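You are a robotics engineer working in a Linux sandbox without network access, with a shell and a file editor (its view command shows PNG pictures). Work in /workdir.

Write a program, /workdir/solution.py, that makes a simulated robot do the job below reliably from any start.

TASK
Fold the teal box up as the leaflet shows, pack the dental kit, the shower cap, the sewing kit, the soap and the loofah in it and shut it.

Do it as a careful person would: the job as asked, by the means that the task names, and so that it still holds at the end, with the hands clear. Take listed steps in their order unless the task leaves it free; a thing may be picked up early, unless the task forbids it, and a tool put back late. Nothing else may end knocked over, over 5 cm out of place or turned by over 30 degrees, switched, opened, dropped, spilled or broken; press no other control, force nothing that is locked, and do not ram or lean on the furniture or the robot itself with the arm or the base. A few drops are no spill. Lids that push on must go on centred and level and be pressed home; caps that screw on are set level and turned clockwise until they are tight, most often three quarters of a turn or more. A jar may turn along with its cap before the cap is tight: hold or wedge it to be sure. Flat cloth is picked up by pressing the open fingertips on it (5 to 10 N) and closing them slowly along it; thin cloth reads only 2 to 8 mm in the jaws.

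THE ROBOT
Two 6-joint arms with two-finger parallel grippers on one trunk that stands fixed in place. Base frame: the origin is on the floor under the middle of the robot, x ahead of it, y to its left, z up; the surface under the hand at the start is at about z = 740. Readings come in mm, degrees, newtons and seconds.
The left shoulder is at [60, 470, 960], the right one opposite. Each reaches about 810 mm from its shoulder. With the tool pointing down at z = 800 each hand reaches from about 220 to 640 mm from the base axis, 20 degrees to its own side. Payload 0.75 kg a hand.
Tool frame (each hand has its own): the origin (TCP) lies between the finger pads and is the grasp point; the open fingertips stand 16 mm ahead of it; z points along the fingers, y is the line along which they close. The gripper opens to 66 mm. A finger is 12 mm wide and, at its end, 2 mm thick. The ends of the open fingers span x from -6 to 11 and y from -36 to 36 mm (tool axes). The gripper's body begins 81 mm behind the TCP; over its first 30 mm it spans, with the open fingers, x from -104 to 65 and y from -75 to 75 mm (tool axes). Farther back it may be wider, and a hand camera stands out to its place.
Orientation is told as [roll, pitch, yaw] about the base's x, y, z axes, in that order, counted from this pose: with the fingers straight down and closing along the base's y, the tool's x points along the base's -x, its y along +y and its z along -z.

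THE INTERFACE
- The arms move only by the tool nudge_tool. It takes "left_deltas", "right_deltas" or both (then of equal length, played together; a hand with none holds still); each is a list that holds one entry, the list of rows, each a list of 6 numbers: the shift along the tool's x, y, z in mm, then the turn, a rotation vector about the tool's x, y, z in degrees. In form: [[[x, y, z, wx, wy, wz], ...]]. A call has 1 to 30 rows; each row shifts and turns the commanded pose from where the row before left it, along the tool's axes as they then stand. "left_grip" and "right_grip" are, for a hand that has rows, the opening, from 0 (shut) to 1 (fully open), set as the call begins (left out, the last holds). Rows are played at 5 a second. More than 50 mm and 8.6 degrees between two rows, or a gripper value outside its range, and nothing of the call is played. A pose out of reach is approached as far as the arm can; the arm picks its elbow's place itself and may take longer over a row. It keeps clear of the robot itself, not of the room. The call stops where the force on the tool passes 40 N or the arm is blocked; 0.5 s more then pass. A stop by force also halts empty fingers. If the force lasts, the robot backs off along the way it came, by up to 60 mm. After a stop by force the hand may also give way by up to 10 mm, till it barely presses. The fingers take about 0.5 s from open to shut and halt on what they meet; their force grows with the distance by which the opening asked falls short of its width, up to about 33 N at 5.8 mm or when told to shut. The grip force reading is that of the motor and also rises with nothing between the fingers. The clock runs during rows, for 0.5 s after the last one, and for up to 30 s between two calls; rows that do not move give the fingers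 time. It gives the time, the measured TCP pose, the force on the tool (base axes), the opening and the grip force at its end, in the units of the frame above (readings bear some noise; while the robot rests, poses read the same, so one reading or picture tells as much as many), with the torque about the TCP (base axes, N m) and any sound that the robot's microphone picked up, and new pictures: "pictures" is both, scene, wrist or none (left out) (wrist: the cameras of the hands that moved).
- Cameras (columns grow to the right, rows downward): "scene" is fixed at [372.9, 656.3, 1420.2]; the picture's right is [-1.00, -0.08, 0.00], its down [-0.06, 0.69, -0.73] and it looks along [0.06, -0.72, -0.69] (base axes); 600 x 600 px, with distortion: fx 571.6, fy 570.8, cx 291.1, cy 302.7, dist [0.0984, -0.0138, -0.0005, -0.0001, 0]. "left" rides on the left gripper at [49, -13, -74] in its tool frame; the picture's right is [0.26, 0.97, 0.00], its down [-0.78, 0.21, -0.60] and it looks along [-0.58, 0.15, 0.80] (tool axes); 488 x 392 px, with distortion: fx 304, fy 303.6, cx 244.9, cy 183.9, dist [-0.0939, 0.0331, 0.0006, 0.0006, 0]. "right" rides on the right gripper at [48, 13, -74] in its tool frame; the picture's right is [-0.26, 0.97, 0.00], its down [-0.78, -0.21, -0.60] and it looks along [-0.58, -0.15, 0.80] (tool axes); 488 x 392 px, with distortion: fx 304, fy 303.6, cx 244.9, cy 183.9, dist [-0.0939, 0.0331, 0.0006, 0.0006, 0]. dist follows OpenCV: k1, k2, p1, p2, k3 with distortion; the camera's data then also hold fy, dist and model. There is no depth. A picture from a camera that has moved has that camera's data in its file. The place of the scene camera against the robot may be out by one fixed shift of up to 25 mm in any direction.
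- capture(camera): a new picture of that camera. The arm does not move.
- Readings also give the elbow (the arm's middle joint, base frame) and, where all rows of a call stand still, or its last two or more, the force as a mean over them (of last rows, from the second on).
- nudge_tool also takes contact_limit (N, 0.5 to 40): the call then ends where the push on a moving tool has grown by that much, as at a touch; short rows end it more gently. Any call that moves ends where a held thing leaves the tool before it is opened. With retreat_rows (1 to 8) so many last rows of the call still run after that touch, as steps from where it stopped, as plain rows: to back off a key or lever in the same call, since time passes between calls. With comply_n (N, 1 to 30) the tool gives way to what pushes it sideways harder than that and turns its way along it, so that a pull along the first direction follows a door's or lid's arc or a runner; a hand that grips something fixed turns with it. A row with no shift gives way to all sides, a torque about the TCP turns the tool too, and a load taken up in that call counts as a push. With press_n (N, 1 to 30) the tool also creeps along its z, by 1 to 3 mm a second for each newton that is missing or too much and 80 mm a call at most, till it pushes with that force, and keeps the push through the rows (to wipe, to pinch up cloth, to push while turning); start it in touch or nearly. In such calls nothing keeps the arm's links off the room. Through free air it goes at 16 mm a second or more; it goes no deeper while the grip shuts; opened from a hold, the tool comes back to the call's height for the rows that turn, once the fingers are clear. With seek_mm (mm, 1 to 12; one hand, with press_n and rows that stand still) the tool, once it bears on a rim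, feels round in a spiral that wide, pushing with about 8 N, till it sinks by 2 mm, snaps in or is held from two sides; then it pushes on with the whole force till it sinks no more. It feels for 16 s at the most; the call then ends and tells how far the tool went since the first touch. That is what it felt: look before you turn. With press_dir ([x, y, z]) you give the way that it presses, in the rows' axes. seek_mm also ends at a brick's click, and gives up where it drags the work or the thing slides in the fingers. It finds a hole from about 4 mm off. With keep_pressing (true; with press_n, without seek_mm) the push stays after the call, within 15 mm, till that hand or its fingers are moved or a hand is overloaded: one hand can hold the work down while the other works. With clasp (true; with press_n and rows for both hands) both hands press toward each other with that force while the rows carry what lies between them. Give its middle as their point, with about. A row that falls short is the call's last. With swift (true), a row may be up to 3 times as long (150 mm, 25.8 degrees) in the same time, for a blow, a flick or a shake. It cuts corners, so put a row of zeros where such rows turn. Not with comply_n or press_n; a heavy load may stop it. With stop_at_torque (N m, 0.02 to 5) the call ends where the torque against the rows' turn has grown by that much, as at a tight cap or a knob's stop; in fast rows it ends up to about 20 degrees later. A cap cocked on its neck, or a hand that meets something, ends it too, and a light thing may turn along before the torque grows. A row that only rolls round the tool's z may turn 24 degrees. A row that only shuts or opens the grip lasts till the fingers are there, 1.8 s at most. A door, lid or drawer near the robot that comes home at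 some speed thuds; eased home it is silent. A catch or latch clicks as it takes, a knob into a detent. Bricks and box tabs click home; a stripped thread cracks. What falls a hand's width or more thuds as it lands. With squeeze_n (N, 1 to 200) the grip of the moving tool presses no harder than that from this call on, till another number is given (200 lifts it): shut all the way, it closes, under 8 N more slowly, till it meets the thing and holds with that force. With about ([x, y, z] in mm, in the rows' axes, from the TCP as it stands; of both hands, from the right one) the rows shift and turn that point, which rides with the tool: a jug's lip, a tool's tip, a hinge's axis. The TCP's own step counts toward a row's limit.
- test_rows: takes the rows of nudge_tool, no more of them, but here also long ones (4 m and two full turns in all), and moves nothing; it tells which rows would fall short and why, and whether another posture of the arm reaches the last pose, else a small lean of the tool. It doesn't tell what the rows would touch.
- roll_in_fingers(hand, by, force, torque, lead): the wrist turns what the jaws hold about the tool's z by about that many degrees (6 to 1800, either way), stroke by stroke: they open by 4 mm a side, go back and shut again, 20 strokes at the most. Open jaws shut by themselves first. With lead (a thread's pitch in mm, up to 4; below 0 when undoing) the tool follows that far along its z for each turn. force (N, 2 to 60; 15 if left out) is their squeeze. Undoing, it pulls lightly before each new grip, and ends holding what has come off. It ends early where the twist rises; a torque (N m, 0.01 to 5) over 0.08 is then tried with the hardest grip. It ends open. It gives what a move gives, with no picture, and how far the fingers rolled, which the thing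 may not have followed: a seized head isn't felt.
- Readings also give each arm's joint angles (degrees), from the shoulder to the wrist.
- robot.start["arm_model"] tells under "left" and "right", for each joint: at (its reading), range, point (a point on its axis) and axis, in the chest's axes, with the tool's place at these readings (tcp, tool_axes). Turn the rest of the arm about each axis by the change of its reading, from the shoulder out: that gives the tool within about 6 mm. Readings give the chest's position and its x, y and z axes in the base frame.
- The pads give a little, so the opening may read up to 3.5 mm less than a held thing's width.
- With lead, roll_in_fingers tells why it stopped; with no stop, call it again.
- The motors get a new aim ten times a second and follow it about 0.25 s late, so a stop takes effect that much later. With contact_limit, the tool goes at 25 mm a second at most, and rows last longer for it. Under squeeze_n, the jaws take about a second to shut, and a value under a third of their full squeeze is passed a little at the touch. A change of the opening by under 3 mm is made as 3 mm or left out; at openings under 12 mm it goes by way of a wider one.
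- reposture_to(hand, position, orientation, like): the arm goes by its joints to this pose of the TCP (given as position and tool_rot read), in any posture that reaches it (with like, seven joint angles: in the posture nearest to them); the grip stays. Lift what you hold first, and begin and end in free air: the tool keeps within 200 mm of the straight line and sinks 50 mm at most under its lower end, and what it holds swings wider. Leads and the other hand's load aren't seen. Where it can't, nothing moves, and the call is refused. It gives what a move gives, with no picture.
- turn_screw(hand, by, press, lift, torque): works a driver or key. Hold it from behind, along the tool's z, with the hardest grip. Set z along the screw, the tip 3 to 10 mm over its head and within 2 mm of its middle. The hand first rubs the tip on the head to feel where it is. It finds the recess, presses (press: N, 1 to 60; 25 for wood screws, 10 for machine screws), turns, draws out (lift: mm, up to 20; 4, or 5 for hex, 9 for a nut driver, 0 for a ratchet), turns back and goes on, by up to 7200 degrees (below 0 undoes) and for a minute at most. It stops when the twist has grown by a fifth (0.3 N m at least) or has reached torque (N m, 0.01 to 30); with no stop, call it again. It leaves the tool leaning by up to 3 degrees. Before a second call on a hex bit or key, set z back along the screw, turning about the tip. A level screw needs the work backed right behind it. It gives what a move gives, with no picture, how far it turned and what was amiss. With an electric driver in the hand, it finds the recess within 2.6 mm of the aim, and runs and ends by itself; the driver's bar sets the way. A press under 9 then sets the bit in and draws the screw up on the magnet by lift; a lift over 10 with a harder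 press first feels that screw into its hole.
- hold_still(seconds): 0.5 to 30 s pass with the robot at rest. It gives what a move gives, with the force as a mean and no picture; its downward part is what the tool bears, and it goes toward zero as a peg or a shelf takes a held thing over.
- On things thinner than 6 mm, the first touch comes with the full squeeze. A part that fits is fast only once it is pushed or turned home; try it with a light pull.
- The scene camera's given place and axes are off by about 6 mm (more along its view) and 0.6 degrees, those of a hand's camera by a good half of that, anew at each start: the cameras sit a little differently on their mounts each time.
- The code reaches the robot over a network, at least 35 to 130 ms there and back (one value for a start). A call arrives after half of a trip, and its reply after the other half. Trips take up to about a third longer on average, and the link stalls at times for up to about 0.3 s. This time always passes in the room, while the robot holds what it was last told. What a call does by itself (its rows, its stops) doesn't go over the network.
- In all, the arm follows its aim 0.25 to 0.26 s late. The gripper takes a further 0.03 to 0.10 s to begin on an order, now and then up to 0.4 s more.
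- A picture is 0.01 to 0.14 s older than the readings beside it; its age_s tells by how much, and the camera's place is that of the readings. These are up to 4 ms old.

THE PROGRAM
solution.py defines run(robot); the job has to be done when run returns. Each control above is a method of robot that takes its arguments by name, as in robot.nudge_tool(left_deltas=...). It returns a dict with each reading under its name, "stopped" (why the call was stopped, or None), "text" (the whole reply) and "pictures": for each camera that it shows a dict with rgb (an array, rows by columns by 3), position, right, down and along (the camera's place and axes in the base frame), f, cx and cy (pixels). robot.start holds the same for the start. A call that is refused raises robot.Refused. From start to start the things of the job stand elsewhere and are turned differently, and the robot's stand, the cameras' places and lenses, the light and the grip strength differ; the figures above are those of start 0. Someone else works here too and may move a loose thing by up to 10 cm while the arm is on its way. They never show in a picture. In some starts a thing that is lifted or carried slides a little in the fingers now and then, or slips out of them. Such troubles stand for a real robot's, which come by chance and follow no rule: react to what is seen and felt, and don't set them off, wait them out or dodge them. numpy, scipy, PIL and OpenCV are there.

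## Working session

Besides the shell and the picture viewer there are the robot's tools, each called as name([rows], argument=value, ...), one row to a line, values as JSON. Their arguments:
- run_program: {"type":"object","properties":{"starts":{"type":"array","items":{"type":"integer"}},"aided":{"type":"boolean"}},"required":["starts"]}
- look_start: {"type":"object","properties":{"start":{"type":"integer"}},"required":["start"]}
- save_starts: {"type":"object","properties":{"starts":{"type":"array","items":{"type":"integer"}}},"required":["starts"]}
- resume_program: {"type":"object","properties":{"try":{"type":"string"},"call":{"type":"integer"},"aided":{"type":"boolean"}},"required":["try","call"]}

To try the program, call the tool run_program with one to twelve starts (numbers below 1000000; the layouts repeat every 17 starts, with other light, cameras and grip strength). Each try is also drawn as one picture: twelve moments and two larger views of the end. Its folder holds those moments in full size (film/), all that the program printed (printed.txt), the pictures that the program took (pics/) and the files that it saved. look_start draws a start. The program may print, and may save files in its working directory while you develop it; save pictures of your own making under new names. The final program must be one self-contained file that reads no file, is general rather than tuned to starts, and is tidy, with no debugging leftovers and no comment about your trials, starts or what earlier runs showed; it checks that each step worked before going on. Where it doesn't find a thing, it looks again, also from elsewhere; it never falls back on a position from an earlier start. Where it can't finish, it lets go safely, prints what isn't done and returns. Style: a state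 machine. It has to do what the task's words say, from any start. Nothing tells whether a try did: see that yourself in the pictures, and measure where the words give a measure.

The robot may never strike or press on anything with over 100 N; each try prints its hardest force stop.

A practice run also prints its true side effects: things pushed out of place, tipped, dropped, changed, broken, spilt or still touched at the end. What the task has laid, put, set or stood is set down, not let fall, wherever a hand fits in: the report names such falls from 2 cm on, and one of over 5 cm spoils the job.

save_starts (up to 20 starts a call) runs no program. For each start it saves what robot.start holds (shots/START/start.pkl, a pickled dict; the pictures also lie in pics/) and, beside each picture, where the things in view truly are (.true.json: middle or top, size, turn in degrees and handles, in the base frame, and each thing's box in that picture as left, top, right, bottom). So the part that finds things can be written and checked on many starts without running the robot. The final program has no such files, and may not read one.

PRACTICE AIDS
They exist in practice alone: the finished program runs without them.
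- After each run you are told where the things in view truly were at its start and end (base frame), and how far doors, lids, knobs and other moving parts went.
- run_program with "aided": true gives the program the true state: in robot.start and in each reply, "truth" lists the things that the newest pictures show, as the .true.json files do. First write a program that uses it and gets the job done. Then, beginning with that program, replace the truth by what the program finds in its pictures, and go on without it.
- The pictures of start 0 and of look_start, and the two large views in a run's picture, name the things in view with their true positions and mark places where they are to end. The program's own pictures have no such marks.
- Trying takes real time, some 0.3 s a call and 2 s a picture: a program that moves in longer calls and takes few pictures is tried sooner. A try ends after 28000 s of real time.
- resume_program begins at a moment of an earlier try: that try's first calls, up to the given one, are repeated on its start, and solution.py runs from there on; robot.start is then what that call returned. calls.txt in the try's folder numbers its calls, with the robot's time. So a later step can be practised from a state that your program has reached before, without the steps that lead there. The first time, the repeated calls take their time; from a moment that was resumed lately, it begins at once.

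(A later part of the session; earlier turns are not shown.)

```bash
cd /workdir && cat src/p4_motion.py src/p5_job.py; cat solution.py rec.py fake.py
```

```text
# ------------------------------------------------------------------ moving

MID = (0, 0, TIP)
NO_LOAD = (0, 0, 0, *MID)


class Arm:
    """Turns wanted true tool poses and pushes into commands for soft joints with friction."""
    FRICTION = np.array([.17, .71, .48, .2, .23, .19])
    SAG = np.array([0, -.16, -.07, -.3, -.5, 0])
    STIFFNESS = np.radians([90, 255, 250, 45, 70, 20]) * 1000

    def __init__(self, name, reading):
        self.name = name
        self.offsets = np.zeros(6)
        self.opening = OPEN
        self.read(reading)
        self.restart()

    def read(self, reading):
        turn = Rotation.from_euler('xyz', reading[self.name + '_tool_rot'], degrees=True).as_matrix()
        self.reported = rigid(reading[self.name + '_position'], turn) @ DOWN
        self.q = ik(self.name, self.reported)
        self.width = reading[self.name + '_gripper_width']

    def restart(self):
        """After a stop the robot goes on from where it is."""
        self.command = self.reported
        self.aim = self.pose()
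        self.bias = np.zeros(3)
        self.way = np.zeros(6)
        self.load = np.array(NO_LOAD, float)
        self.last = self.q.copy()

    def pose(self):
        return fk(self.name, self.q + self.offsets)

    def error(self):
        return self.pose()[:3, 3] - self.aim[:3, 3]

    def setpoint(self, M, load):
        """The command that brings the tool to M while it pushes with a load (force, point in the tool frame)."""
        q = ik(self.name, shift(*self.bias) @ M)
        waist, elbow, fore, wrist, tool = links(self.name, q)
        points = np.array([F[:3, 3] for F in (waist, waist, elbow, fore, fore, fore)])
        axes = np.array([F[:3, k] for F, k in ((waist, 2), (waist, 1), (waist, 1), (fore, 2), (fore, 1), (tool, 2))])
        masses = ((points[0] + points[2]) / 2, .8, 2), ((points[2] + points[3]) / 2, .7, 3), (points[3] + M[:3, :3] @ [-6, 0, 80], .8, 6)
        weight = sum(kg * np.cross(at - points, [0, 0, -9.81e-3]) * (np.arange(6) < n)[:, None] for at, kg, n in masses)
        give = np.cross(axes, apply(M, load[3:]) - points) @ load[:3] / self.STIFFNESS
        q -= self.offsets
        moved = abs(q - self.last) > .06
        self.way = np.where(moved, np.sign(q - self.last), self.way)
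        self.last = np.where(moved, q, self.last)
        return fk(self.name, q + give + self.SAG * (weight * axes).sum(1) + self.FRICTION * self.way)

    def commands(self, path, load):
        """Commands along a path, over which the load changes evenly to the given one."""
        begin = self.load
        self.load = begin if load is None else np.array(load, float)
        out = [self.command]
        for i, M in enumerate(path):
            out += line(out[-1], self.setpoint(M, begin + (self.load - begin) * (i + 1) / len(path)), 49, 8.5)
        self.aim = path[-1]
        return out[1:]


def route(hand, A, B, room, wanted=22):
    """Rows from A to B that keep room(poses) at the wanted mm, or at what the ends have; None if there are none."""
    rng = np.random.default_rng(0)
    t = np.linspace(0, 1, 25)[:, None]
    lifts = np.array([0, 40, 90, 150, 220])[:, None] * np.linspace(0, 1, 7)
    up, down = ik(hand, shift(z=lifts) @ A), ik(hand, shift(z=lifts[:, ::-1]) @ B)
    swerves = np.r_[np.zeros((1, 6)), rng.normal(size=(40, 6)) * [16, 12, 12, 20, 15, 30] * rng.uniform(.3, 1.3, (40, 1))]
    tries = np.array([np.r_[u[:-1], u[-1] + t * (d[0] - u[-1]) + np.sin(np.pi * t) * s, d[1:]] for u, d in zip(up, down) for s in swerves])
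    poses = fk(hand, tries)
    turn = np.degrees(np.arccos(np.clip((np.einsum('...ij,...ij', poses[:, 1:, :3, :3], poses[:, :-1, :3, :3]) - 1) / 2, -1, 1)))
    rows = np.cumsum(np.c_[np.zeros(len(tries)), np.maximum(norm(np.diff(poses[..., :3, 3], axis=1)) / 42, turn / 7.6) + 1e-6], 1)
    first, last = room(np.array([A, B]))
    need = np.minimum(wanted, np.minimum(first + 3 * rows, last + 3 * (rows[:, -1:] - rows)) - 2)
    for batch in np.split(np.argsort(rows[:, -1]), [2, 12, 50]):
        for k in batch[(room(poses[batch]) >= need[batch]).all(1)][:1]:
            at = np.linspace(0, rows[k, -1], int(rows[k, -1]) + 2)[1:]
            return list(fk(hand, np.column_stack([np.interp(at, rows[k], q) for q in tries[k].T])))


class Hands:
    """Both arms, with the cameras."""

    def __init__(self, robot):
        self.robot = robot
        self.arm = {h: Arm(h, robot.start) for h in HANDS}
        self.cargo = {h: np.zeros((0, 4)) for h in HANDS}
        self.take(robot.start)
        self.mount = {v.camera: v.mount for v in self.views if v.camera in HANDS}

    def take(self, reply):
        self.reply = reply
        if 'left_position' in reply:
            for arm in self.arm.values():
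                arm.read(reply)
        self.views = [View(c, p, self.arm.get(c)) for c, p in (reply.get('pictures') or {}).items()]
        return reply

    def capture(self, *cameras):
        views = []
        for camera in cameras:
            self.take(self.robot.capture(camera=camera))
            views += self.views
        return views

    def settle(self, hand):
        """Makes the robot's command known: a move by the joints ends with it at the measured pose."""
        r = self.reply
        self.take(self.robot.reposture_to(hand=hand, position=list(np.add(r[hand + '_position'], [0, 0, 10])),
                                          orientation=r[hand + '_tool_rot'], like=r[hand + '_joint angles']))
        self.arm[hand].restart()

    def move(self, paths, loads={}, grips={}, **options):
        """Plays a path for each given hand; raises Blocked where the robot stops."""
        commands = {h: self.arm[h].commands(path, loads.get(h)) for h, path in paths.items()}
        n = max(map(len, commands.values()))
        for i in range(0, n, 30):
            args = dict(options)
            for h, c in commands.items():
                arm = self.arm[h]
                c = [arm.command] + (c + c[-1:] * (n - len(c)))[i:i + 30]
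                args[h + '_deltas'] = [[untwist(inv(A) @ B).tolist() for A, B in zip(c, c[1:])]]
                arm.command = c[-1]
                if grips.get(h) is not None:
                    args[h + '_grip'] = grips[h] / OPEN
                    arm.opening = grips[h]
            reply = self.take(self.robot.nudge_tool(**args))
            if reply['stopped'] or 'out of reach' in reply['text']:
                for h in paths:
                    self.arm[h].restart()
                raise Blocked(reply['stopped'] or 'out of reach')
        return reply

    def go(self, hand, *goals, mm=25., deg=6., least=1, load=None, grip=None, **options):
        """Takes one hand through some poses in straight lines."""
        path = [self.arm[hand].aim]
        for goal in goals:
            path += line(path[-1], goal, mm, deg, least)
        return self.move({hand: path[1:]}, {hand: load}, {hand: grip}, **options)

    def stay(self, hand, rows, **options):
        return self.go(hand, self.arm[hand].aim, least=rows, **options)

    def room(self, hand, poses, blocks, other=None, opening=OPEN):
        """How far (mm) a hand at these poses keeps from its limits, the blocks and the other arm."""
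        balls = arm_balls(hand, poses, np.r_[hand_balls(opening), self.cargo[hand]])
        room = np.minimum(reach(hand, poses) + 8, gap(balls, blocks + [TABLE_TOP]))
        if other is not None:
            room = np.minimum(room, apart(arm_balls(hand, poses), arm_balls(OTHER[hand], other)) + 8)
        return room

    def rest(self, hand, blocks):
        """A pose on the hand's own side, out of the other's way."""
        x, y, z, spin = grid((270, 330, 400), (260, 340, 420, 500), (930, 1000), range(0, 360, 30)).T
        poses = shift(x, y * np.sign(SHOULDER[hand][1]), z) @ rot('z', spin) @ DOWN
        return poses[np.argmax(np.minimum(self.room(hand, poses, blocks), 40) + y / 30 - self.effort(hand, poses) / 4)]

    def travel(self, goals, blocks, grips={}):
        """Takes one hand or both through free air to their goals, by way of their rests if need be."""
        if self.cross(goals, blocks, grips):
            return
        for h in goals:
            self.cross({h: self.rest(h, blocks)}, blocks, {})
        if not self.cross(goals, blocks, grips):
            raise Failed('no free way for the ' + ' and '.join(goals) + ' hand')

    def cross(self, goals, blocks, grips):
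        """Moves the hands together if they can, else in turn; tells whether there was a way."""
        now = {h: self.arm[h].aim for h in HANDS}
        opening = {h: max(self.arm[h].opening, grips.get(h, 0)) for h in HANDS}

        def way(h, other):
            return route(h, now[h], goals[h], lambda poses: self.room(h, poses, blocks, other, opening[h]))

        def plans():
            if len(goals) == 2:
                paths = {h: way(h, None) for h in HANDS}
                if all(paths.values()):
                    n = max(map(len, paths.values()))
                    balls = [arm_balls(h, np.array(p + p[-1:] * (n - len(p)))) for h, p in paths.items()]
                    room = apart(*balls)
                    if room.min() >= min(25, room[0] - 1, room[-1] - 1):
                        yield [paths]
                for h, g in OTHER.items():
                    yield [{h: way(h, now[g])}, {g: way(g, goals[h])}]
            else:
                yield [{h: way(h, now[OTHER[h]]) for h in goals}]

        for plan in plans():
            if all(all(paths.values()) for paths in plan):
                for paths in plan:
                    self.move({h: p + p[-1:] for h, p in paths.items()}, dict.fromkeys(paths, NO_LOAD), grips)
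                for h in goals:
                    self.arm[h].bias -= self.arm[h].error()
                return True
        return False

    def outlooks(self, hand, target, distances):
        """Tool poses from which the hand's camera looks down at a point."""
        heading, lean, spin, distance = grid(range(0, 360, 45), (8, 25, 42), range(0, 360, 30), distances).T
        M = rot('z', heading) @ rot('y', lean) @ rot('z', spin) @ DOWN
        camera = M @ self.mount[hand]
        M[:, :3, 3] = target - camera[:, :3, 3] - distance[:, None] * camera[:, :3, 2]
        return M[camera[:, 2, 2] < -.55]

    def effort(self, hand, poses):
        """About how many rows it takes to get to these poses."""
        arm = self.arm[hand]
        return (abs(ik(hand, poses) - ik(hand, arm.aim)) / [5, 5, 6, 9, 8, 8]).max(-1)
# ------------------------------------------------------------------ the job

class Job:
    def __init__(self, robot):
        self.hands, self.sight = Hands(robot), Sight()
        self.box, self.board, self.items = None, None, {}
        self.fixtures = []

    def blocks(self):
        """All that a travelling hand has to keep clear of."""
        return self.fixtures + BOX.blocks(self.box)

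    def survey(self):
        hands, sight = self.hands, self.sight
        views = hands.views
        leaflet, _ = sight.find_leaflet(views, np.array([650, 50, TABLE, -90]), 560, 90)
        self.fixtures = leaflet_blocks(stand(leaflet), 35) + [(shift(z=TABLE), np.array([2000, 2000, 50]))]
        self.box, _ = sight.find(BOX, views, BOX.state(x=380, y=50), 330, 180, 22)
        for h in HANDS:
            hands.settle(h)
        been = {h: [] for h in HANDS}
        for y in (0, -150, 50, -250, -50, 0):
            target, goals = apply(stand(self.box), (0, y, 0)), {}
            for h in ('right', 'left'):
                poses = hands.outlooks(h, target, (300, 420))
                poses = poses[hands.room(h, poses, self.blocks(), goals.get(OTHER[h])) > 35]
                q = ik(h, poses) * [1, 1, 1, 1, 1, .5]
                novelty = np.min([norm(q - p) for p in been[h]], 0) if been[h] else 0
                k = np.argmax(novelty - 2 * hands.effort(h, poses))
                goals[h] = poses[k]
                been[h].append(q[k])
            hands.travel(goals, self.blocks())
            views = views + hands.capture(*HANDS, 'scene')


def run(robot):
    Job(robot).survey()
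import sys, time
sys.path.insert(0, '/workdir')
import prog, rec
def run(robot):
    r = rec.Rec(robot); t = time.time()
    try: prog.run(r)
    finally: r.dump(); print('real', t % 10000, time.time() - t, 'sim', r.log[-4][3].get('time'))
"""Development wrapper: records replies, logs truth, saves and resumes the job."""
import sys, pickle, time, cv2, numpy as np, traceback
np.set_printoptions(precision=1, suppress=True, linewidth=220)
class Rec:
    def __init__(s, robot):
        s.robot, s.start, s.Refused, s.log, s.truth, s.calls, s.t0 = robot, robot.start, robot.Refused, [], {}, 0, time.time()
        s.keep('start', {}, robot.start)
    def keep(s, name, args, r):
        s.now = {t['name'].replace('teal box ', ''): t for t in r.get('truth') or []}; s.truth.update(s.now)
        pics = {c: dict(p, rgb=cv2.imencode('.png', p['rgb'])[1]) for c, p in (r.get('pictures') or {}).items()}
        s.log.append((s.calls, name, {k: v for k, v in args.items() if 'deltas' not in k}, dict(r, pictures=pics), time.time() - s.t0))
    def __getattr__(s, name):
        def call(**args):
            r = getattr(s.robot, name)(**args); s.calls += 1; s.keep(name, args, r); return r
        return call
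    def dump(s): pickle.dump(s.log, open('rec.pkl', 'wb'))
def load(d):
    log = pickle.load(open(f'/workdir/runs/{d}/rec.pkl', 'rb'))
    for l in log:
        for p in l[3]['pictures'].values(): p['rgb'] = cv2.imdecode(p['rgb'], 1)
    return log
"""Kinematic stand-in for the robot: no pictures after the start."""
import prog, pickle, numpy as np
from prog import *
class Fake:
    class Refused(Exception): pass
    def __init__(s, n):
        s.start = pickle.load(open(f'/workdir/shots/{n % 17}/start.pkl', 'rb')); s.t = 0; s.calls = 0
        s.cmd = {h: Arm(h, s.start).reported for h in HANDS}; s.w = {h: 66. for h in HANDS}; s.trace = []
    def reply(s):
        s.calls += 1; r = dict(s.start, pictures={}, text='', stopped=None, time=s.t)
        for h, M in s.cmd.items():
            r[h + '_position'] = M[:3, 3].tolist(); r[h + '_tool_rot'] = Rotation.from_matrix((M @ DOWN)[:3, :3]).as_euler('xyz', degrees=True).tolist(); r[h + '_gripper_width'] = s.w[h]
        return r
    def capture(s, camera): return s.reply()
    def reposture_to(s, **k): return s.reply()
    def nudge_tool(s, **k):
        for h in HANDS:
            for row in k.get(h + '_deltas', [[]])[0]:
                assert norm(np.array(row[:3])) <= 50 and norm(np.array(row[3:])) <= 8.6
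                s.cmd[h] = s.cmd[h] @ twist(np.array(row)); n = len(k[h + '_deltas'][0])
            if h + '_grip' in k: s.w[h] = 66 * k[h + '_grip']
        s.t += .2 * n + .6
        return s.reply()
if __name__ == '__main__':
    import time
    for n in range(17):
        r = Fake(n); t = time.time()
        try: prog.run(r)
        except Failed as e: print(e)
        print(n, 'sim %.0f calls %d cpu %.1f' % (r.t, r.calls, time.time() - t))
```

```bash
cd /workdir && cat dev.py sk.py sk2.py
```

```text
import sys, pickle, time
from core import *
np.set_printoptions(precision=1, suppress=True, linewidth=220)
OFFS = {0: {'left': [-.67, .24, -.15, 1.76, -.87, -1.34], 'right': [-1.06, -.11, .23, .91, 1.5, -1.01]},
        7: {'left': [.76, .1, -.13, .6, 2.52, 3.44], 'right': [-.82, -.19, .28, 1.03, .94, -.54]}}
PARK = {'left': shift(330, 470, 950) @ rigid([0, 0, 0], DOWN), 'right': shift(330, -470, 950) @ rigid([0, 0, 0], DOWN)}
def quiet(): sys.stdout = open('out.txt', 'w', buffering=1)
def margins(h, M, other=None):
    M = np.array(M); B = arm_balls(h, M)
    out = [reach_margin(h, M).min(), deck_margin(*B).min(), (B[0][..., 20:, 2] - B[1][20:] - TABLE).min()]
    if other is not None: out.append(arms_margin(B, arm_balls(OTHER[h], other)).min())
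    return np.round(out).astype(int)
class Dev:
    def __init__(s, robot, start=7, state=None):
        s.robot = robot; s.truth = {}; s.pics = {}
        s.arm = {h: Arm(h, robot.start) for h in HANDS} if state is None else state[0]
        if state is None:
            for h in HANDS: s.arm[h].offsets = np.array(OFFS[start][h]); s.arm[h].aim = s.arm[h].pose()
        else: s.truth = state[1]
        s.calls = 0 if state is None else state[2]
        s.take(robot.start); s.calls -= 1
    def save(s, name):
        pickle.dump((s.arm, s.truth, s.calls), open(name + '.pkl', 'wb')); print('saved', name, 'call', s.calls)
    def take(s, r):
        s.calls += 1
        if 'left_position' in r:
            s.r = r
            for a in s.arm.values(): a.read(r)
        odd = [l for l in r['text'].split('\n') if not l.startswith(('left_', 'right_', 'time', 'chest', 'pictures', 'truth', 'stops so far')) and 'joints allow' not in l and l != 'taken']
        if odd: print('   >>', ' | '.join(odd)[:200])
        s.pics.update(r.get('pictures') or {})
        s.now = {t['name'].replace('teal box ', ''): t for t in r.get('truth') or []}
        s.truth.update(s.now)
        return r
    def look(s, cam): return s.take(s.robot.capture(camera=cam))
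    def box(s):
        b = s.truth['teal box']; return shift(*b['centre'][:2], TABLE) @ rot('z', b['yaw'])
    def move(s, paths, loads={}, grips={}, **kw):
        for h, p in paths.items():
            m = margins(h, p, s.arm[OTHER[h]].aim if len(paths) == 1 else paths[OTHER[h]][-1])
            if m.min() < -3: print('   margins', h, m)
            if m[0] < -10: raise Blocked('reach')
        cmds = {h: s.arm[h].commands(p, loads.get(h)) for h, p in paths.items()}
        n = max(map(len, cmds.values()))
        for i in range(0, n, 30):
            args = dict(kw)
            if i + 30 < n: args.pop('pictures', None)
            for h, c in cmds.items():
                c = [s.arm[h].command] + (c + c[-1:] * (n - len(c)))[i:i + 30]
                args[h + '_deltas'] = [[untwist(inv(A) @ B).tolist() for A, B in zip(c, c[1:])]]; s.arm[h].command = c[-1]
                if h in grips: args[h + '_grip'] = grips[h] / OPEN
            r = s.take(s.robot.nudge_tool(**args))
            if r['stopped'] or 'out of reach' in r['text']:
                for h in paths: s.arm[h].restart()
                raise Blocked(r['stopped'])
        return r
    def to(s, h, *goals, mm=25., deg=6., least=1, load=None, grip=None, **kw):
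        path = [s.arm[h].aim]
        for G in goals: path += line(path[-1], G, mm, deg, least)
        return s.move({h: path[1:]}, {h: load}, {} if grip is None else {h: grip}, **kw)
    def stay(s, h, rows, **kw): return s.to(h, s.arm[h].aim, least=rows, **kw)
    def travel(s, h, M, rise=90, **kw):
        a = s.arm[h]; A = a.aim; top = max(A[2, 3], M[2, 3], TABLE + TIP + rise)
        A1 = shift(z=top - A[2, 3]) @ A; B1 = shift(z=top - M[2, 3]) @ M
        q0, q1 = ik(h, A1)[0], ik(h, B1)[0]
        mid = [fk(h, q0 + (q1 - q0) * t) for t in np.linspace(0, 1, 13)[1:]]
        mid = [shift(z=max(0, top - m[2, 3])) @ m for m in mid]
        path = [A]
        for G in [A1] + mid + [M]: path += line(path[-1], G, 40, 8)
        s.move({h: path[1:]}, **kw); print('   arrive', h[0], a.error(), a.bias); s.learn(h)
    def learn(s, h):
        a = s.arm[h]; a.bias -= a.error()
    def show(s, tag, h, F=np.eye(4)):
        r = s.r; a = s.arm[h]; b = s.now.get('teal box')
        tips = apply(inv(F) @ a.pose(), [[0, -a.width / 2, 16], [0, a.width / 2, 16]])
        print(tag, h[0], *tips, 'e', a.error() @ F[:3, :3], 'F', np.round(a.force @ F[:3, :3]).astype(int), 'g', a.width, r[h + '_gripper_force'],
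              b and '%d,%d,%d/%d/%d' % (*b['centre'], b['yaw'], b['tilt']), ' '.join('%s=%.0f' % (''.join(w[0] for w in k.split()), t['now']) for k, t in s.now.items() if abs(t.get('now', 0)) > .5))
def pad(F, u, v, w, lean=0, roll=0, yaw=0, point=(0, 33, 16), flip=1):
    """Tool pose with the pad point (along v, along u, toward the tip) at u, v, w of frame F."""
    base = rigid([0, 0, 0], np.array([[0, 1, 0], [1, 0, 0], [0, 0, -1.]]))
    return F @ shift(u, v, w) @ rot('z', yaw) @ rot('x', roll) @ rot('y', lean) @ base @ shift(*-np.array(point, float)) @ rot('z', 0 if flip > 0 else 180)
def push(F, f, point=(0, 33, 16), flip=1): return [*(F[:3, :3] @ f), point[0] * flip, point[1] * flip, point[2]]
from dev import *
MID = (0, 0, 16)
def hold_pose(B, x, y, yaw, roll, z=3, flip=1):
    return pad(B, x, y, z, roll=roll, yaw=yaw, point=(-6 * np.sign(roll), 0, 16), flip=flip)
def hold(b, g, H, V=24, rise=90):
    b.travel(g, shift(z=15) @ H, rise=rise, grips={g: 66})
    b.move({g: line(b.arm[g].aim, H, 5)}); b.stay(g, 3, load=[0, 0, -V, *MID]); b.show('hold', g, b.box())
def unhold(b, g, up=80):
    b.stay(g, 2, load=[0, 0, 0, *MID]); H = b.arm[g].aim
    b.to(g, shift(z=8) @ H, shift(z=up) @ H, mm=20)
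def work(b, h, goals, f, point=MID, mm=25., deg=6., least=1, counter=.8, **kw):
    """Move h through goals pushing with f (base axes); the holder pushes back."""
    g = OTHER[h]; G = b.arm[g]; path = [b.arm[h].aim]
    for M in goals: path += line(path[-1], M, mm, deg, least)
    paths = {h: path[1:]}; loads = {h: [*f, *point]}
    if G.load[2] < 0: paths[g] = [G.aim] * len(paths[h]); loads[g] = [-counter * f[0], -counter * f[1], G.load[2], *MID]
    return b.move(paths, loads, **kw)
def get_under(b, h, F, L, s, flip, lean=7, N=10, roll=16):
    """s: the side (along v) that the hand ends up leaning to"""
    A = b.arm[h]; c = (-6 * s, 33, 16); R = F[:3, :3]; fl = np.array([flip, flip, 1]); u = L - .25 * N
    def P(u, w, roll, yaw, c, v=0): return pad(F, u, v, w, lean, roll * s, yaw * s, c, flip)
    def height(): return apply(inv(F) @ A.pose(), c * fl)[2]
    b.travel(h, P(L + 6, 12, 3, -10, c), grips={h: 66})
    b.to(h, P(L + 5, 0, 3, -10, c), mm=4); b.stay(h, 2, load=push(F, [0, 0, -7], c, flip))
    z0 = height(); b.show('table', h, F)
    work(b, h, [P(u, z0, 3, -10, c)], R @ [-N, 0, -7], c * fl, mm=2); b.show('edge', h, F)
    bias = A.bias.copy()
    for r in (roll / 2, roll):
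        w = z0 + 12 * sind(r)
        work(b, h, [P(u, w, -r, -10, c)], R @ [-N, 0, -3], c * fl, deg=4); b.show('roll', h, F)
        A.bias[2] -= max(0, height() - w - .5)
    c2 = (6 * s, 33, 16 - 12 * sind(roll))
    work(b, h, [P(u, w, -roll, 0, c), P(u, w + 1, -roll, 10, c2, 12.5 * s)], R @ [-N, 0, 0], c2 * fl, deg=4); b.show('walk', h, F)
    A.bias = bias
    return z0, c2
def side(b, h, F, s, flip, L=51.5, roll=16):
    z0, c = get_under(b, h, F, L, s, flip); R = F[:3, :3]; fl = np.array([flip, flip, 1])
    work(b, h, [pad(F, (L - 2) * cosd(t) + 1.5 * sind(t), 12.5 * s, z0 + L * sind(t), min(15, t), -roll * s, 10 * s, c, flip) for t in (12, 18, 25, 35, 45, 55)], R @ [-8, 0, 0], c * fl, mm=4, deg=4); b.show('th55', h, F)
    c = (0, 33, 16); r = 38
    def arc(t): return pad(F, r * cosd(t) + 1.5 * sind(t), 6 * s, 1.5 + r * sind(t) - 1.5 * cosd(t), 8, -roll * s, 0, c, flip)
    work(b, h, [arc(78)], R @ [-5, 0, -1], c * fl, mm=6, deg=4); b.show('th75', h, F)
    work(b, h, map(arc, (90, 105, 122)), R @ [-8, 0, -4], c * fl, mm=6); b.show('th120', h, F)
    b.stay(h, 20); b.show('held', h, F)
    work(b, h, [arc(100), arc(80), pad(F, 32, 6 * s, 40, 8, -roll * s, 0, c, flip)], [0, 0, 0], mm=10)
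    b.to(h, pad(F, 40, 6 * s, 90, 8, -roll * s, 0, c, flip)); b.show('free', h, F)
def ear_path(B, sx, sy, flip, roll, chi=20, lean=8):
    F = B @ rot('z', 90 - 90 * sx)
    return [pad(F, x, y * sy * sx, 14, lean, roll, chi * sx * sy, flip=flip) for x, y in ((135, 122), (105, 122), (85, 120), (71, 109), (67, 94), (68, 74))]
def ear(b, h, B, sx, sy, flip, roll):
    path = ear_path(B, sx, sy, flip, roll); RB = B[:3, :3]; c = (0, 33 * flip, 16)
    b.travel(h, path[0], grips={h: 66})
    work(b, h, path[1:3], RB @ [-2 * sx, -1 * sy, 0], c, mm=10); b.show('ear1', h, B)
    work(b, h, path[3:5], RB @ [0, -3 * sy, 0], c, mm=8); b.show('ear2', h, B)
    work(b, h, path[5:], RB @ [0, -2 * sy, 0], c, mm=8); b.show('ear3', h, B)
    b.stay(h, 10); b.show('held', h, B)
    work(b, h, [shift(*RB @ [-4 * sx, 0, 0]) @ path[-2], path[-3], path[-4]], [0, 0, 0], mm=15)
    b.to(h, shift(z=75) @ b.arm[h].aim); b.show('free', h, B)
def choose(h, make, options, H=None, cost=lambda *o: 0):
    best = max(((min(25, margins(h, make(*o), H).min()) - cost(*o), o) for o in options), key=lambda t: t[0])
    print('   choose', best[1], margins(h, make(*best[1]), H)); return best[1]
def do_ear(b, h, sx, sy):
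    B = b.box()
    o = choose(h, lambda f, r: ear_path(B, sx, sy, f, r), itertools.product((1, -1), (0, -10, 10, -20, 20)), b.arm[OTHER[h]].aim, lambda f, r: abs(r) / 8)
    ear(b, h, B, sx, sy, *o)
def front_up(b, h, F, s, flip, L=107.7, roll=16):
    z0, c = get_under(b, h, F, L, s, flip, N=7); R = F[:3, :3]; fl = np.array([flip, flip, 1])
    for ts in ((8, 14, 20), (28, 36)):
        work(b, h, [pad(F, (L - 2 - t / 6) * cosd(t), 12.5 * s, z0 + L * sind(t), min(20, 1.5 * t), -roll * s, 10 * s, c, flip) for t in ts], R @ [-4, 0, 0], c * fl, mm=6, deg=4); b.show('th', h, F)
    c = (0, 33, 16)
    def at(u, w): return pad(F, u, 6 * s, w, 15, -roll * s, 0, c, flip)
    work(b, h, [at(50, 55)], R @ [-3, 0, 0], c * fl, mm=8); b.show('mid', h, F)
    work(b, h, [at(20, 44), at(0, 42)], R @ [-8, 0, 0], c * fl, mm=8); b.show('up', h, F)
    b.stay(h, 15); b.show('held', h, F)
    work(b, h, [at(25, 44), at(55, 50)], [0, 0, 0], mm=15); b.show('back', h, F)
    b.to(h, at(85, 90), at(90, 135)); b.show('free', h, F)
def toward(h, p, tilt, yaw):
    d = SHOULDER[h] - p; az = atand(d[1], d[0])
    return (rot('z', az) @ rot('y', tilt) @ rot('z', yaw - az))[:3, :3] @ DOWN
def roll_over(b, h, F, roll, flip):
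    R = F[:3, :3]; c = (0, -34, 16); fl = np.array([flip, flip, 1])
    def at(u, w, lean=0): return pad(F, u, 0, w, lean, roll, 0, c, flip)
    b.travel(h, at(75, 75), rise=115, grips={h: 66})
    for pts, f in (([(40, 72), (10, 80)], [-2, 0, 0]), ([(-12, 82), (-28, 74)], [-4, 0, -2]), ([(-38, 58)], [-2, 0, -5]), ([(-39, 44)], [0, 0, -6]), ([(-33, 30)], [3, 0, -5])):
        work(b, h, [at(*p) for p in pts], R @ f, c * fl, mm=8); b.show('over', h, F)
    b.save('over'); b.look('scene'); b.look(OTHER[h])
    for g, w in ((45, 24), (28, 20), (14, 18), (0, 18)):
        work(b, h, [pad(F, -3.4, 0, w, 0, roll, 0, MID, flip)], [0, 0, 0], least=4, grips={h: g}); b.show('pinch', h, F)
    b.look(OTHER[h]); b.save('pinched')
    b.stay(h, 4, load=[0, 0, -12, *MID]); b.show('down', h, F)
    b.stay(h, 4, load=[0, 0, 0, *MID], grip=50); b.show('open', h, F)
    b.to(h, shift(z=80) @ b.arm[h].aim); b.show('free', h, F)
from dev import *
MID = (0, 0, 16)
R_ = HAND_BALLS[:, 3]
def grid(xs, ys): return [(x, y) for x in xs for y in ys]
BASE = grid((-60, -30, 0, 30, 60), (-60, -30, 0, 30, 60))
def one(h, M): return np.minimum(reach_margin(h, M) + 10, deck_margin(apply(M, HAND_BALLS[:, :3]), R_))
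def choose(B, variants, pts, walls=None, hands=HANDS):
    """variants: (params, keys, cost, push line or None)"""
    K = np.array([v[1] for v in variants])
    H = [(p, az, t, y) for p in pts for az, t in [(0, 0)] + [(a, t) for a in range(0, 360, 45) for t in (20, 35)] for y in ((0, 90, 180, 270) if t < 30 else (0, 180))]
    HM = np.array([shift(*p, 3 + 5 * sind(t)) @ rot('z', az) @ rot('y', t) @ rot('z', y) @ rigid([0, 0, 16], DOWN) for p, az, t, y in H])
    hb = apply(HM, HAND_BALLS[:, :3])
    pair = np.array([np.min([arms_margin((apply(k, HAND_BALLS[:, :3]), R_), (hb, R_)) for k in v], 0) for v in K])
    if walls is not None:
        gap = np.min([np.maximum((abs(hb[..., :2] - c) - s).max(-1), hb[..., 2] - 56) - R_ for c, s in walls], 0)
        gap[:, [0, 1, 8, 10, 11, 18]] += 25
        pair = np.minimum(pair, gap.min(1) + 10)
    cost = np.array([v[2] for v in variants])[:, None] + np.array([h[2] / 7 for h in H])
    P = np.array([h[0] for h in H])
    for i, v in enumerate(variants):
        if v[3] is not None: d = P - v[3][0][:2]; cost[i] += abs(d[:, 0] * v[3][1][1] - d[:, 1] * v[3][1][0]) / 8
    best = []
    for h in hands:
        m = np.minimum(np.minimum(one(h, B @ K).min(-1)[:, None], one(OTHER[h], B @ HM)), pair); sc = np.minimum(m, 25) - cost
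        for k in np.argsort(-sc.ravel())[:40]:
            i, j = divmod(k, len(H)); a = arms_margin(arm_balls(h, B @ K[i]), arm_balls(OTHER[h], B @ HM[j])).min()
            best.append((min(a, m[i, j], 25) - cost[i, j], min(a, m[i, j]), h, i, j))
    sc, m, h, i, j = max(best); print('choose', h, variants[i][0], H[j], 'margin %.0f' % m)
    return h, variants[i][0], B @ HM[j]
def clear(b, h):
    a = b.arm[h]; s = 1 if h == 'left' else -1
    b.travel(h, shift(330, s * 300, 930) @ rot('z', -s * 30) @ rigid([0, 0, 0], DOWN))
def hold(b, g, H, V=24):
    b.travel(g, shift(z=12) @ H, grips={g: 0})
    b.move({g: line(b.arm[g].aim, H, 5)}); b.stay(g, 3, load=[0, 0, -V, *MID]); b.show('hold', g, b.box())
def unhold(b, g, up=90):
    b.stay(g, 2, load=[0, 0, 0, *MID]); H = b.arm[g].aim
    b.to(g, shift(z=8) @ H, shift(z=up) @ H, mm=25)
def work(b, h, goals, f, point=MID, mm=25., deg=6., least=1, counter=.8, **kw):
    g = OTHER[h]; G = b.arm[g]; path = [b.arm[h].aim]
    for M in goals: path += line(path[-1], M, mm, deg, least)
    paths = {h: path[1:]}; loads = {h: [*f, *point]}
    if G.load[2] < 0: paths[g] = [G.aim] * len(paths[h]); loads[g] = [-counter * f[0], -counter * f[1], G.load[2], *MID]
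    return b.move(paths, loads, **kw)
from sk import get_under, front_up, roll_over
def edge_keys(F, L, v, s, f): return [pad(F, L + 6, v, 0, 7, 3 * s, -10 * s, (-6 * s, 33, 16), f), pad(F, L - 2, v + 12 * s, 3, 7, -16 * s, 10 * s, (6 * s, 33, 16), f)]
def arc(F, r, t, s, f): return pad(F, r * cosd(t) + 1.5 * sind(t), 6 * s, 1.5 + r * sind(t) - 1.5 * cosd(t), np.interp(t, (105, 165), (8, 25)), -np.interp(t, (105, 165), (16, 10)) * s, 0, (0, 33, 16), f)
def side_variants(F, L, vs):
    return [((v, s, f), edge_keys(F, L, v, s, f) + [arc(F @ shift(y=v), L - 13, t, s, f) for t in (90, 135, 176)], abs(v) / 30, (apply(F, [L, v, 0]), F[:3, 0])) for v in vs for s in (1, -1) for f in (1, -1)]
def side(b, h, F, s, flip, L=51.5, roll=16, top=135):
    z0, c = get_under(b, h, F, L, s, flip); R = F[:3, :3]; fl = np.array([flip, flip, 1])
    work(b, h, [pad(F, (L - 2) * cosd(t) + 1.5 * sind(t), 12.5 * s, z0 + L * sind(t), min(15, t), -roll * s, 10 * s, c, flip) for t in (12, 18, 25, 35, 45, 55)], R @ [-8, 0, 0], c * fl, mm=4, deg=4); b.show('th55', h, F)
    c = (0, 33, 16); r = L - 13
    for ts, f in (((78,), (-5, 0, -1)), ((95, 115), (-7, 0, -3)), ((125, 135), (-4, 0, -5)), ((150, 162, 170), (-1, 0, -7)))[:3 if top < 140 else 4]:
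        work(b, h, [arc(F, r, t, s, flip) for t in ts], R @ f, c * fl, mm=6, deg=4); b.show('arc%d' % ts[-1], h, F)
    b.stay(h, 10); b.show('held', h, F); b.stay(h, 10); b.show('held', h, F)
    work(b, h, [arc(F, r, t, s, flip) for t in (150, 125, 100, 80) if t < top], [0, 0, 0], mm=10)
    b.to(h, shift(z=55) @ b.arm[h].aim); b.show('free', h, F)
def do_side(b, F, L, vs, pts, walls=None, hands=HANDS, top=135):
    h, (v, s, f), H = choose(b.box(), side_variants(F, L, vs), pts, walls, hands)
    clear(b, h); hold(b, OTHER[h], H); side(b, h, b.box() @ F @ shift(y=v), s, f, L, top=top); unhold(b, OTHER[h]); clear(b, h)
def ear_pose(sx, sy, t, f, w=28, d=0):
    return shift(101.5 * sx, 83 * sy) @ rot('y', d * sx) @ rot('z', t * sx * sy) @ pad(np.eye(4), 0, 38 * sy, w, point=MID, flip=f)
WALLS = [((101.5, 0), (2, 143)), ((-101.5, 0), (2, 143))]
def do_ear(b, sx, sy, top=135):
    d = 90 - b.truth['right side' if sx > 0 else 'left side']['now']; d = max(d - 4, 0)
    def ear_pose(sx, sy, t, f, w=28): return globals()['ear_pose'](sx, sy, t, f, w, d)
    var = [((f,), [ear_pose(sx, sy, t, f) for t in np.linspace(-15, top, 7)], 0, (np.array([101.5 * sx, 83 * sy]), (0, 0))) for f in (1, -1)]
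    h, (f,), H = choose(b.box(), var, grid((-50, 0, 50), (-170, -110, -50, 0, 50, 110, 170)), WALLS)
    clear(b, h); hold(b, OTHER[h], H, 15); B = b.box()
    b.travel(h, B @ ear_pose(sx, sy, -15, f, 65), grips={h: 60}); b.to(h, B @ ear_pose(sx, sy, -15, f), mm=12); b.show('at', h, B)
    b.stay(h, 3, grip=0); b.show('pinch', h, B)
    for ts in ((-15, 45), (45, 100), (100, top)):
        b.move({h: [B @ ear_pose(sx, sy, t, f) for t in np.linspace(*ts, 8)[1:]]}); b.show('twist%d' % ts[1], h, B)
    b.stay(h, 10); b.show('held', h, B)
    b.move({h: [B @ ear_pose(sx, sy, t, f) for t in np.linspace(top, 76, 8)[1:]]}); b.show('back', h, B)
    b.stay(h, 2, grip=30); b.to(h, B @ ear_pose(sx, sy, 76, f, 90)); b.show('free', h, B)
    unhold(b, OTHER[h]); clear(b, h)
def flat(x, y, a): return shift(x, y, TABLE) @ rot('z', a)
def carry(b, h, G, goal):
    B = b.box()
    b.travel(h, B @ shift(z=40) @ G, grips={h: 40}); b.to(h, B @ G, mm=12); b.stay(h, 3, grip=0); b.show('pinch', h, B)
    b.to(h, goal @ G, mm=15, deg=3); b.show('carried', h, goal)
    b.stay(h, 2, grip=30); b.to(h, goal @ shift(z=60) @ G); b.show('free', h, goal)
FRONT = rot('z', -90) @ shift(86.5)
def do_front(b):
    var = [((v, s, f), edge_keys(FRONT, 107.7, v, s, f) + [pad(FRONT, 0, v + 6 * s, 42, 15, -16 * s, 0, (0, 33, 16), f)], abs(v) / 30, (apply(FRONT, [107.7, v, 0]), FRONT[:3, 0])) for v in (-10, 10) for s in (1, -1) for f in (1, -1)]
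    h, (v, s, f), H = choose(b.box(), var, grid((-30, 0, 30), (30, 60, 120, 170)), WALLS)
    clear(b, h); hold(b, OTHER[h], H); front_up(b, h, b.box() @ FRONT @ shift(y=v), s, f); b.save('front')
    return h, s, f
def edge_at(fw, beta, r=56.6): return 51.1 * cosd(fw) + r * cosd(fw + beta), 1.5 + 51.1 * sind(fw) + r * sind(fw + beta)
def front_pre(b, h, F, s, flip, roll=16):
    z0, c = get_under(b, h, F, 107.7, s, flip, N=7); R = F[:3, :3]; fl = np.array([flip, flip, 1])
    def at(fw, beta, lean, deep):
        u, w = edge_at(fw, beta); return pad(F, u, 12.5 * s, w - deep, lean, -roll * s, 10 * s, c, flip)
    for keys, f in (([(4, 6, 10, 1), (9, 12, 15, 1), (14, 20, 12, 2)], (-5, 0, 0)), ([(14, 30, 3, 3), (13, 42, -5, 4)], (-8, 0, -2)), ([(12, 58, -8, 6), (12, 75, -8, 8)], (-6, 0, -2)), ([(12, 90, -8, 9), (12, 105, -8, 9)], (-5, 0, -2))):
        work(b, h, [at(*k) for k in keys], R @ f, c * fl, mm=5, deg=4); b.show('pre', h, F)
    b.stay(h, 5)
    work(b, h, [at(12, 80, 0, 9), at(10, 50, 5, 9)], [0, 0, 0], mm=10); b.show('rel', h, F)
    b.to(h, pad(F, 95, 0, 100, 0, 0, 0, (0, 33, 16), flip)); b.show('free', h, F)
def roll2(b, h, F, flip):
    R = F[:3, :3]; c = (0, -34, 16); fl = np.array([flip, flip, 1])
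    def at(u, w, lean=0): return pad(F, u, 0, w, lean, 0, 0, c, flip)
    b.travel(h, at(110, 45), rise=110, grips={h: 66})
    for pts, f in (([(70, 52), (45, 64)], [-2, 0, 0]), ([(15, 76), (-10, 80)], [-3, 0, -1]), ([(-30, 74)], [-3, 0, -2]), ([(-42, 62)], [-2, 0, -4]), ([(-45, 50)], [0, 0, -6]), ([(-42, 38)], [1, 0, -6]), ([(-35, 27)], [3, 0, -5])):
        work(b, h, [at(*p) for p in pts], R @ f, c * fl, mm=8); b.show('over', h, F)
    b.save('over'); b.look('scene')
def face_at(fw, beta, r): 
    u, w = edge_at(fw, beta, r); return u + 1.5 * sind(fw + beta), w - 1.5 * cosd(fw + beta)
def front_pre(b, h, F, s, flip, roll=16):
    z0, c = get_under(b, h, F, 107.7, s, flip, N=7); R = F[:3, :3]; fl = np.array([flip, flip, 1])
    def at(fw, beta, lean, deep):
        u, w = edge_at(fw, beta); return pad(F, u, 12.5 * s, w - deep, lean, -roll * s, 10 * s, c, flip)
    def on(fw, beta, r=46): u, w = face_at(fw, beta, r); return pad(F, u, 6 * s, w, 0, -roll * s, 0, (0, 33, 16), flip)
    for keys, f in (([(4, 6, 10, 1), (9, 12, 15, 1), (14, 20, 12, 2)], (-5, 0, 0)), ([(16, 32, 5, 3), (18, 48, 0, 4)], (-6, 0, -1.5)), ([(20, 64, 0, 6), (22, 80, 0, 8)], (-4.5, 0, -1.5))):
        work(b, h, [at(*k) for k in keys], R @ f, c * fl, mm=5, deg=4); b.show('pre', h, F)
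    for keys, f in (([(35, 78), (50, 75)], (-4, 0, -1)), ([(65, 72), (80, 70)], (-3, 0, -3))):
        work(b, h, [on(*k) for k in keys], R @ f, c * fl, mm=6, deg=4); b.show('rol', h, F)
    work(b, h, [on(60, 55), on(35, 40), on(25, 40)], [0, 0, 0], mm=12); b.show('rel', h, F)
    b.to(h, pad(F, 95, 0, 110, 0, 0, 0, (0, 33, 16), flip)); b.show('free', h, F)
def roll2(b, h, F, flip):
    R = F[:3, :3]; c = (0, -34, 16); fl = np.array([flip, flip, 1])
    def on(fw, beta, r=46): u, w = face_at(fw, beta, r); return pad(F, u, 0, w, 0, 0, 0, c, flip)
    b.travel(h, on(25, 60), rise=110, grips={h: 66})
    for keys, f in (([(45, 60), (62, 70)], [-1.5, 0, -1]), ([(74, 80)], [-1, 0, -2]), ([(76, 92)], [0, 0, -3]), ([(77, 104)], [0, 0, -4]), ([(79, 120, 45)], [1, 0, -5]), ([(83, 135, 44)], [2, 0, -4]), ([(86, 150, 43)], [3, 0, -3])):
        work(b, h, [on(*p) for p in keys], R @ f, c * fl, mm=6); b.show('over', h, F)
    b.save('over'); b.look('scene')
    for g, w in ((40, 20), (28, 20), (18, 18), (11, 16), (0, 14)):
        try: work(b, h, [pad(F, -3.4, 0, w, 0, 0, 0, MID, flip)], [0, 0, 0], least=4, grips={h: g})
        except Blocked: pass
        b.show('pinch', h, F)
    b.look(h)
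    b.stay(h, 4, load=[0, 0, -12, *MID]); b.show('down', h, F)
    b.stay(h, 4, load=[0, 0, 0, *MID], grip=50); b.show('open', h, F)
    b.to(h, shift(z=80) @ b.arm[h].aim); b.show('free', h, F); b.look('scene')
def front_pre(b, h, F, s, flip, roll=16):
    z0, c = get_under(b, h, F, 107.7, s, flip, N=7); R = F[:3, :3]; fl = np.array([flip, flip, 1])
    def at(u, w, lean): return pad(F, u, 12.5 * s, w, lean, -roll * s, 10 * s, c, flip)
    for keys, f in (([(105, 12, 10), (102, 24, 15), (96, 36, 15)], (-5, 0, 0)), ([(84, 40, 8), (74, 40, 3)], (-7, 0, -2)), ([(61, 40, 0)], (-6, 0, -1))):
        work(b, h, [at(*k) for k in keys], R @ f, c * fl, mm=5, deg=4); b.show('pre', h, F)
    for keys, f in (((42, 52, 65), (-4, 0, 0)), ((80, 95, 110), (-2, 0, -3))):
        work(b, h, [at(73 * cosd(k), 73 * sind(k), 0) for k in keys], R @ f, c * fl, mm=6, deg=4); b.show('rol', h, F)
    work(b, h, [at(78 * cosd(k), 78 * sind(k), 0) for k in (90, 70, 55)] + [at(80, 70, 0)], [0, 0, 0], mm=14); b.show('rel', h, F)
    b.to(h, pad(F, 95, 0, 110, 0, 0, 0, (0, 33, 16), flip)); b.show('free', h, F)
    if b.truth['front wall']['now'] < 20: raise Blocked('flat')
def front_pre(b, h, F, s, flip, roll=16):
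    z0, c = get_under(b, h, F, 107.7, s, flip, N=7); R = F[:3, :3]; fl = np.array([flip, flip, 1])
    def at(u, w, lean): return pad(F, u, 12.5 * s, w, lean, -roll * s, 10 * s, c, flip)
    for keys, f in (([(105, 12, 10), (102, 24, 15), (96, 36, 15)], (-5, 0, 0)), ([(84, 40, 8), (74, 38, 5)], (-7, 0, -2))):
        work(b, h, [at(*k) for k in keys], R @ f, c * fl, mm=5, deg=4); b.show('pre', h, F)
    c = (0, 33, 16)
    def at(u, w, lean): return pad(F, u, 6 * s, w, lean, -8 * s, 0, c, flip)
    for keys, f in (([(55, 38, 0), (34, 36, 0)], (-6, 0, -2)), ([(64, 30, 10), (64, 12, 20)], (0, 0, 0)), ([(58, 4, 22)], (-5, 0, -1))):
        work(b, h, [at(*k) for k in keys], R @ f, c * fl, mm=5, deg=4); b.show('pre', h, F)
    for keys, f in (([(54, 8, 22), (52, 15, 22)], (-7, 0, 3)), ([(46, 25, 20), (36, 33, 15)], (-6, 0, 2)), ([(20, 38, 8), (6, 40, 5)], (-6, 0, 0))):
        work(b, h, [at(*k) for k in keys], R @ f, c * fl, mm=5, deg=4); b.show('rol', h, F)
    work(b, h, [at(30, 40, 0), at(55, 45, 0)], [0, 0, 0], mm=14); b.show('rel', h, F)
    b.to(h, pad(F, 60, 0, 120, 0, 0, 0, (0, 33, 16), flip)); b.show('free', h, F)
    if b.truth['front wall']['now'] < 20: raise Blocked('flat')
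```

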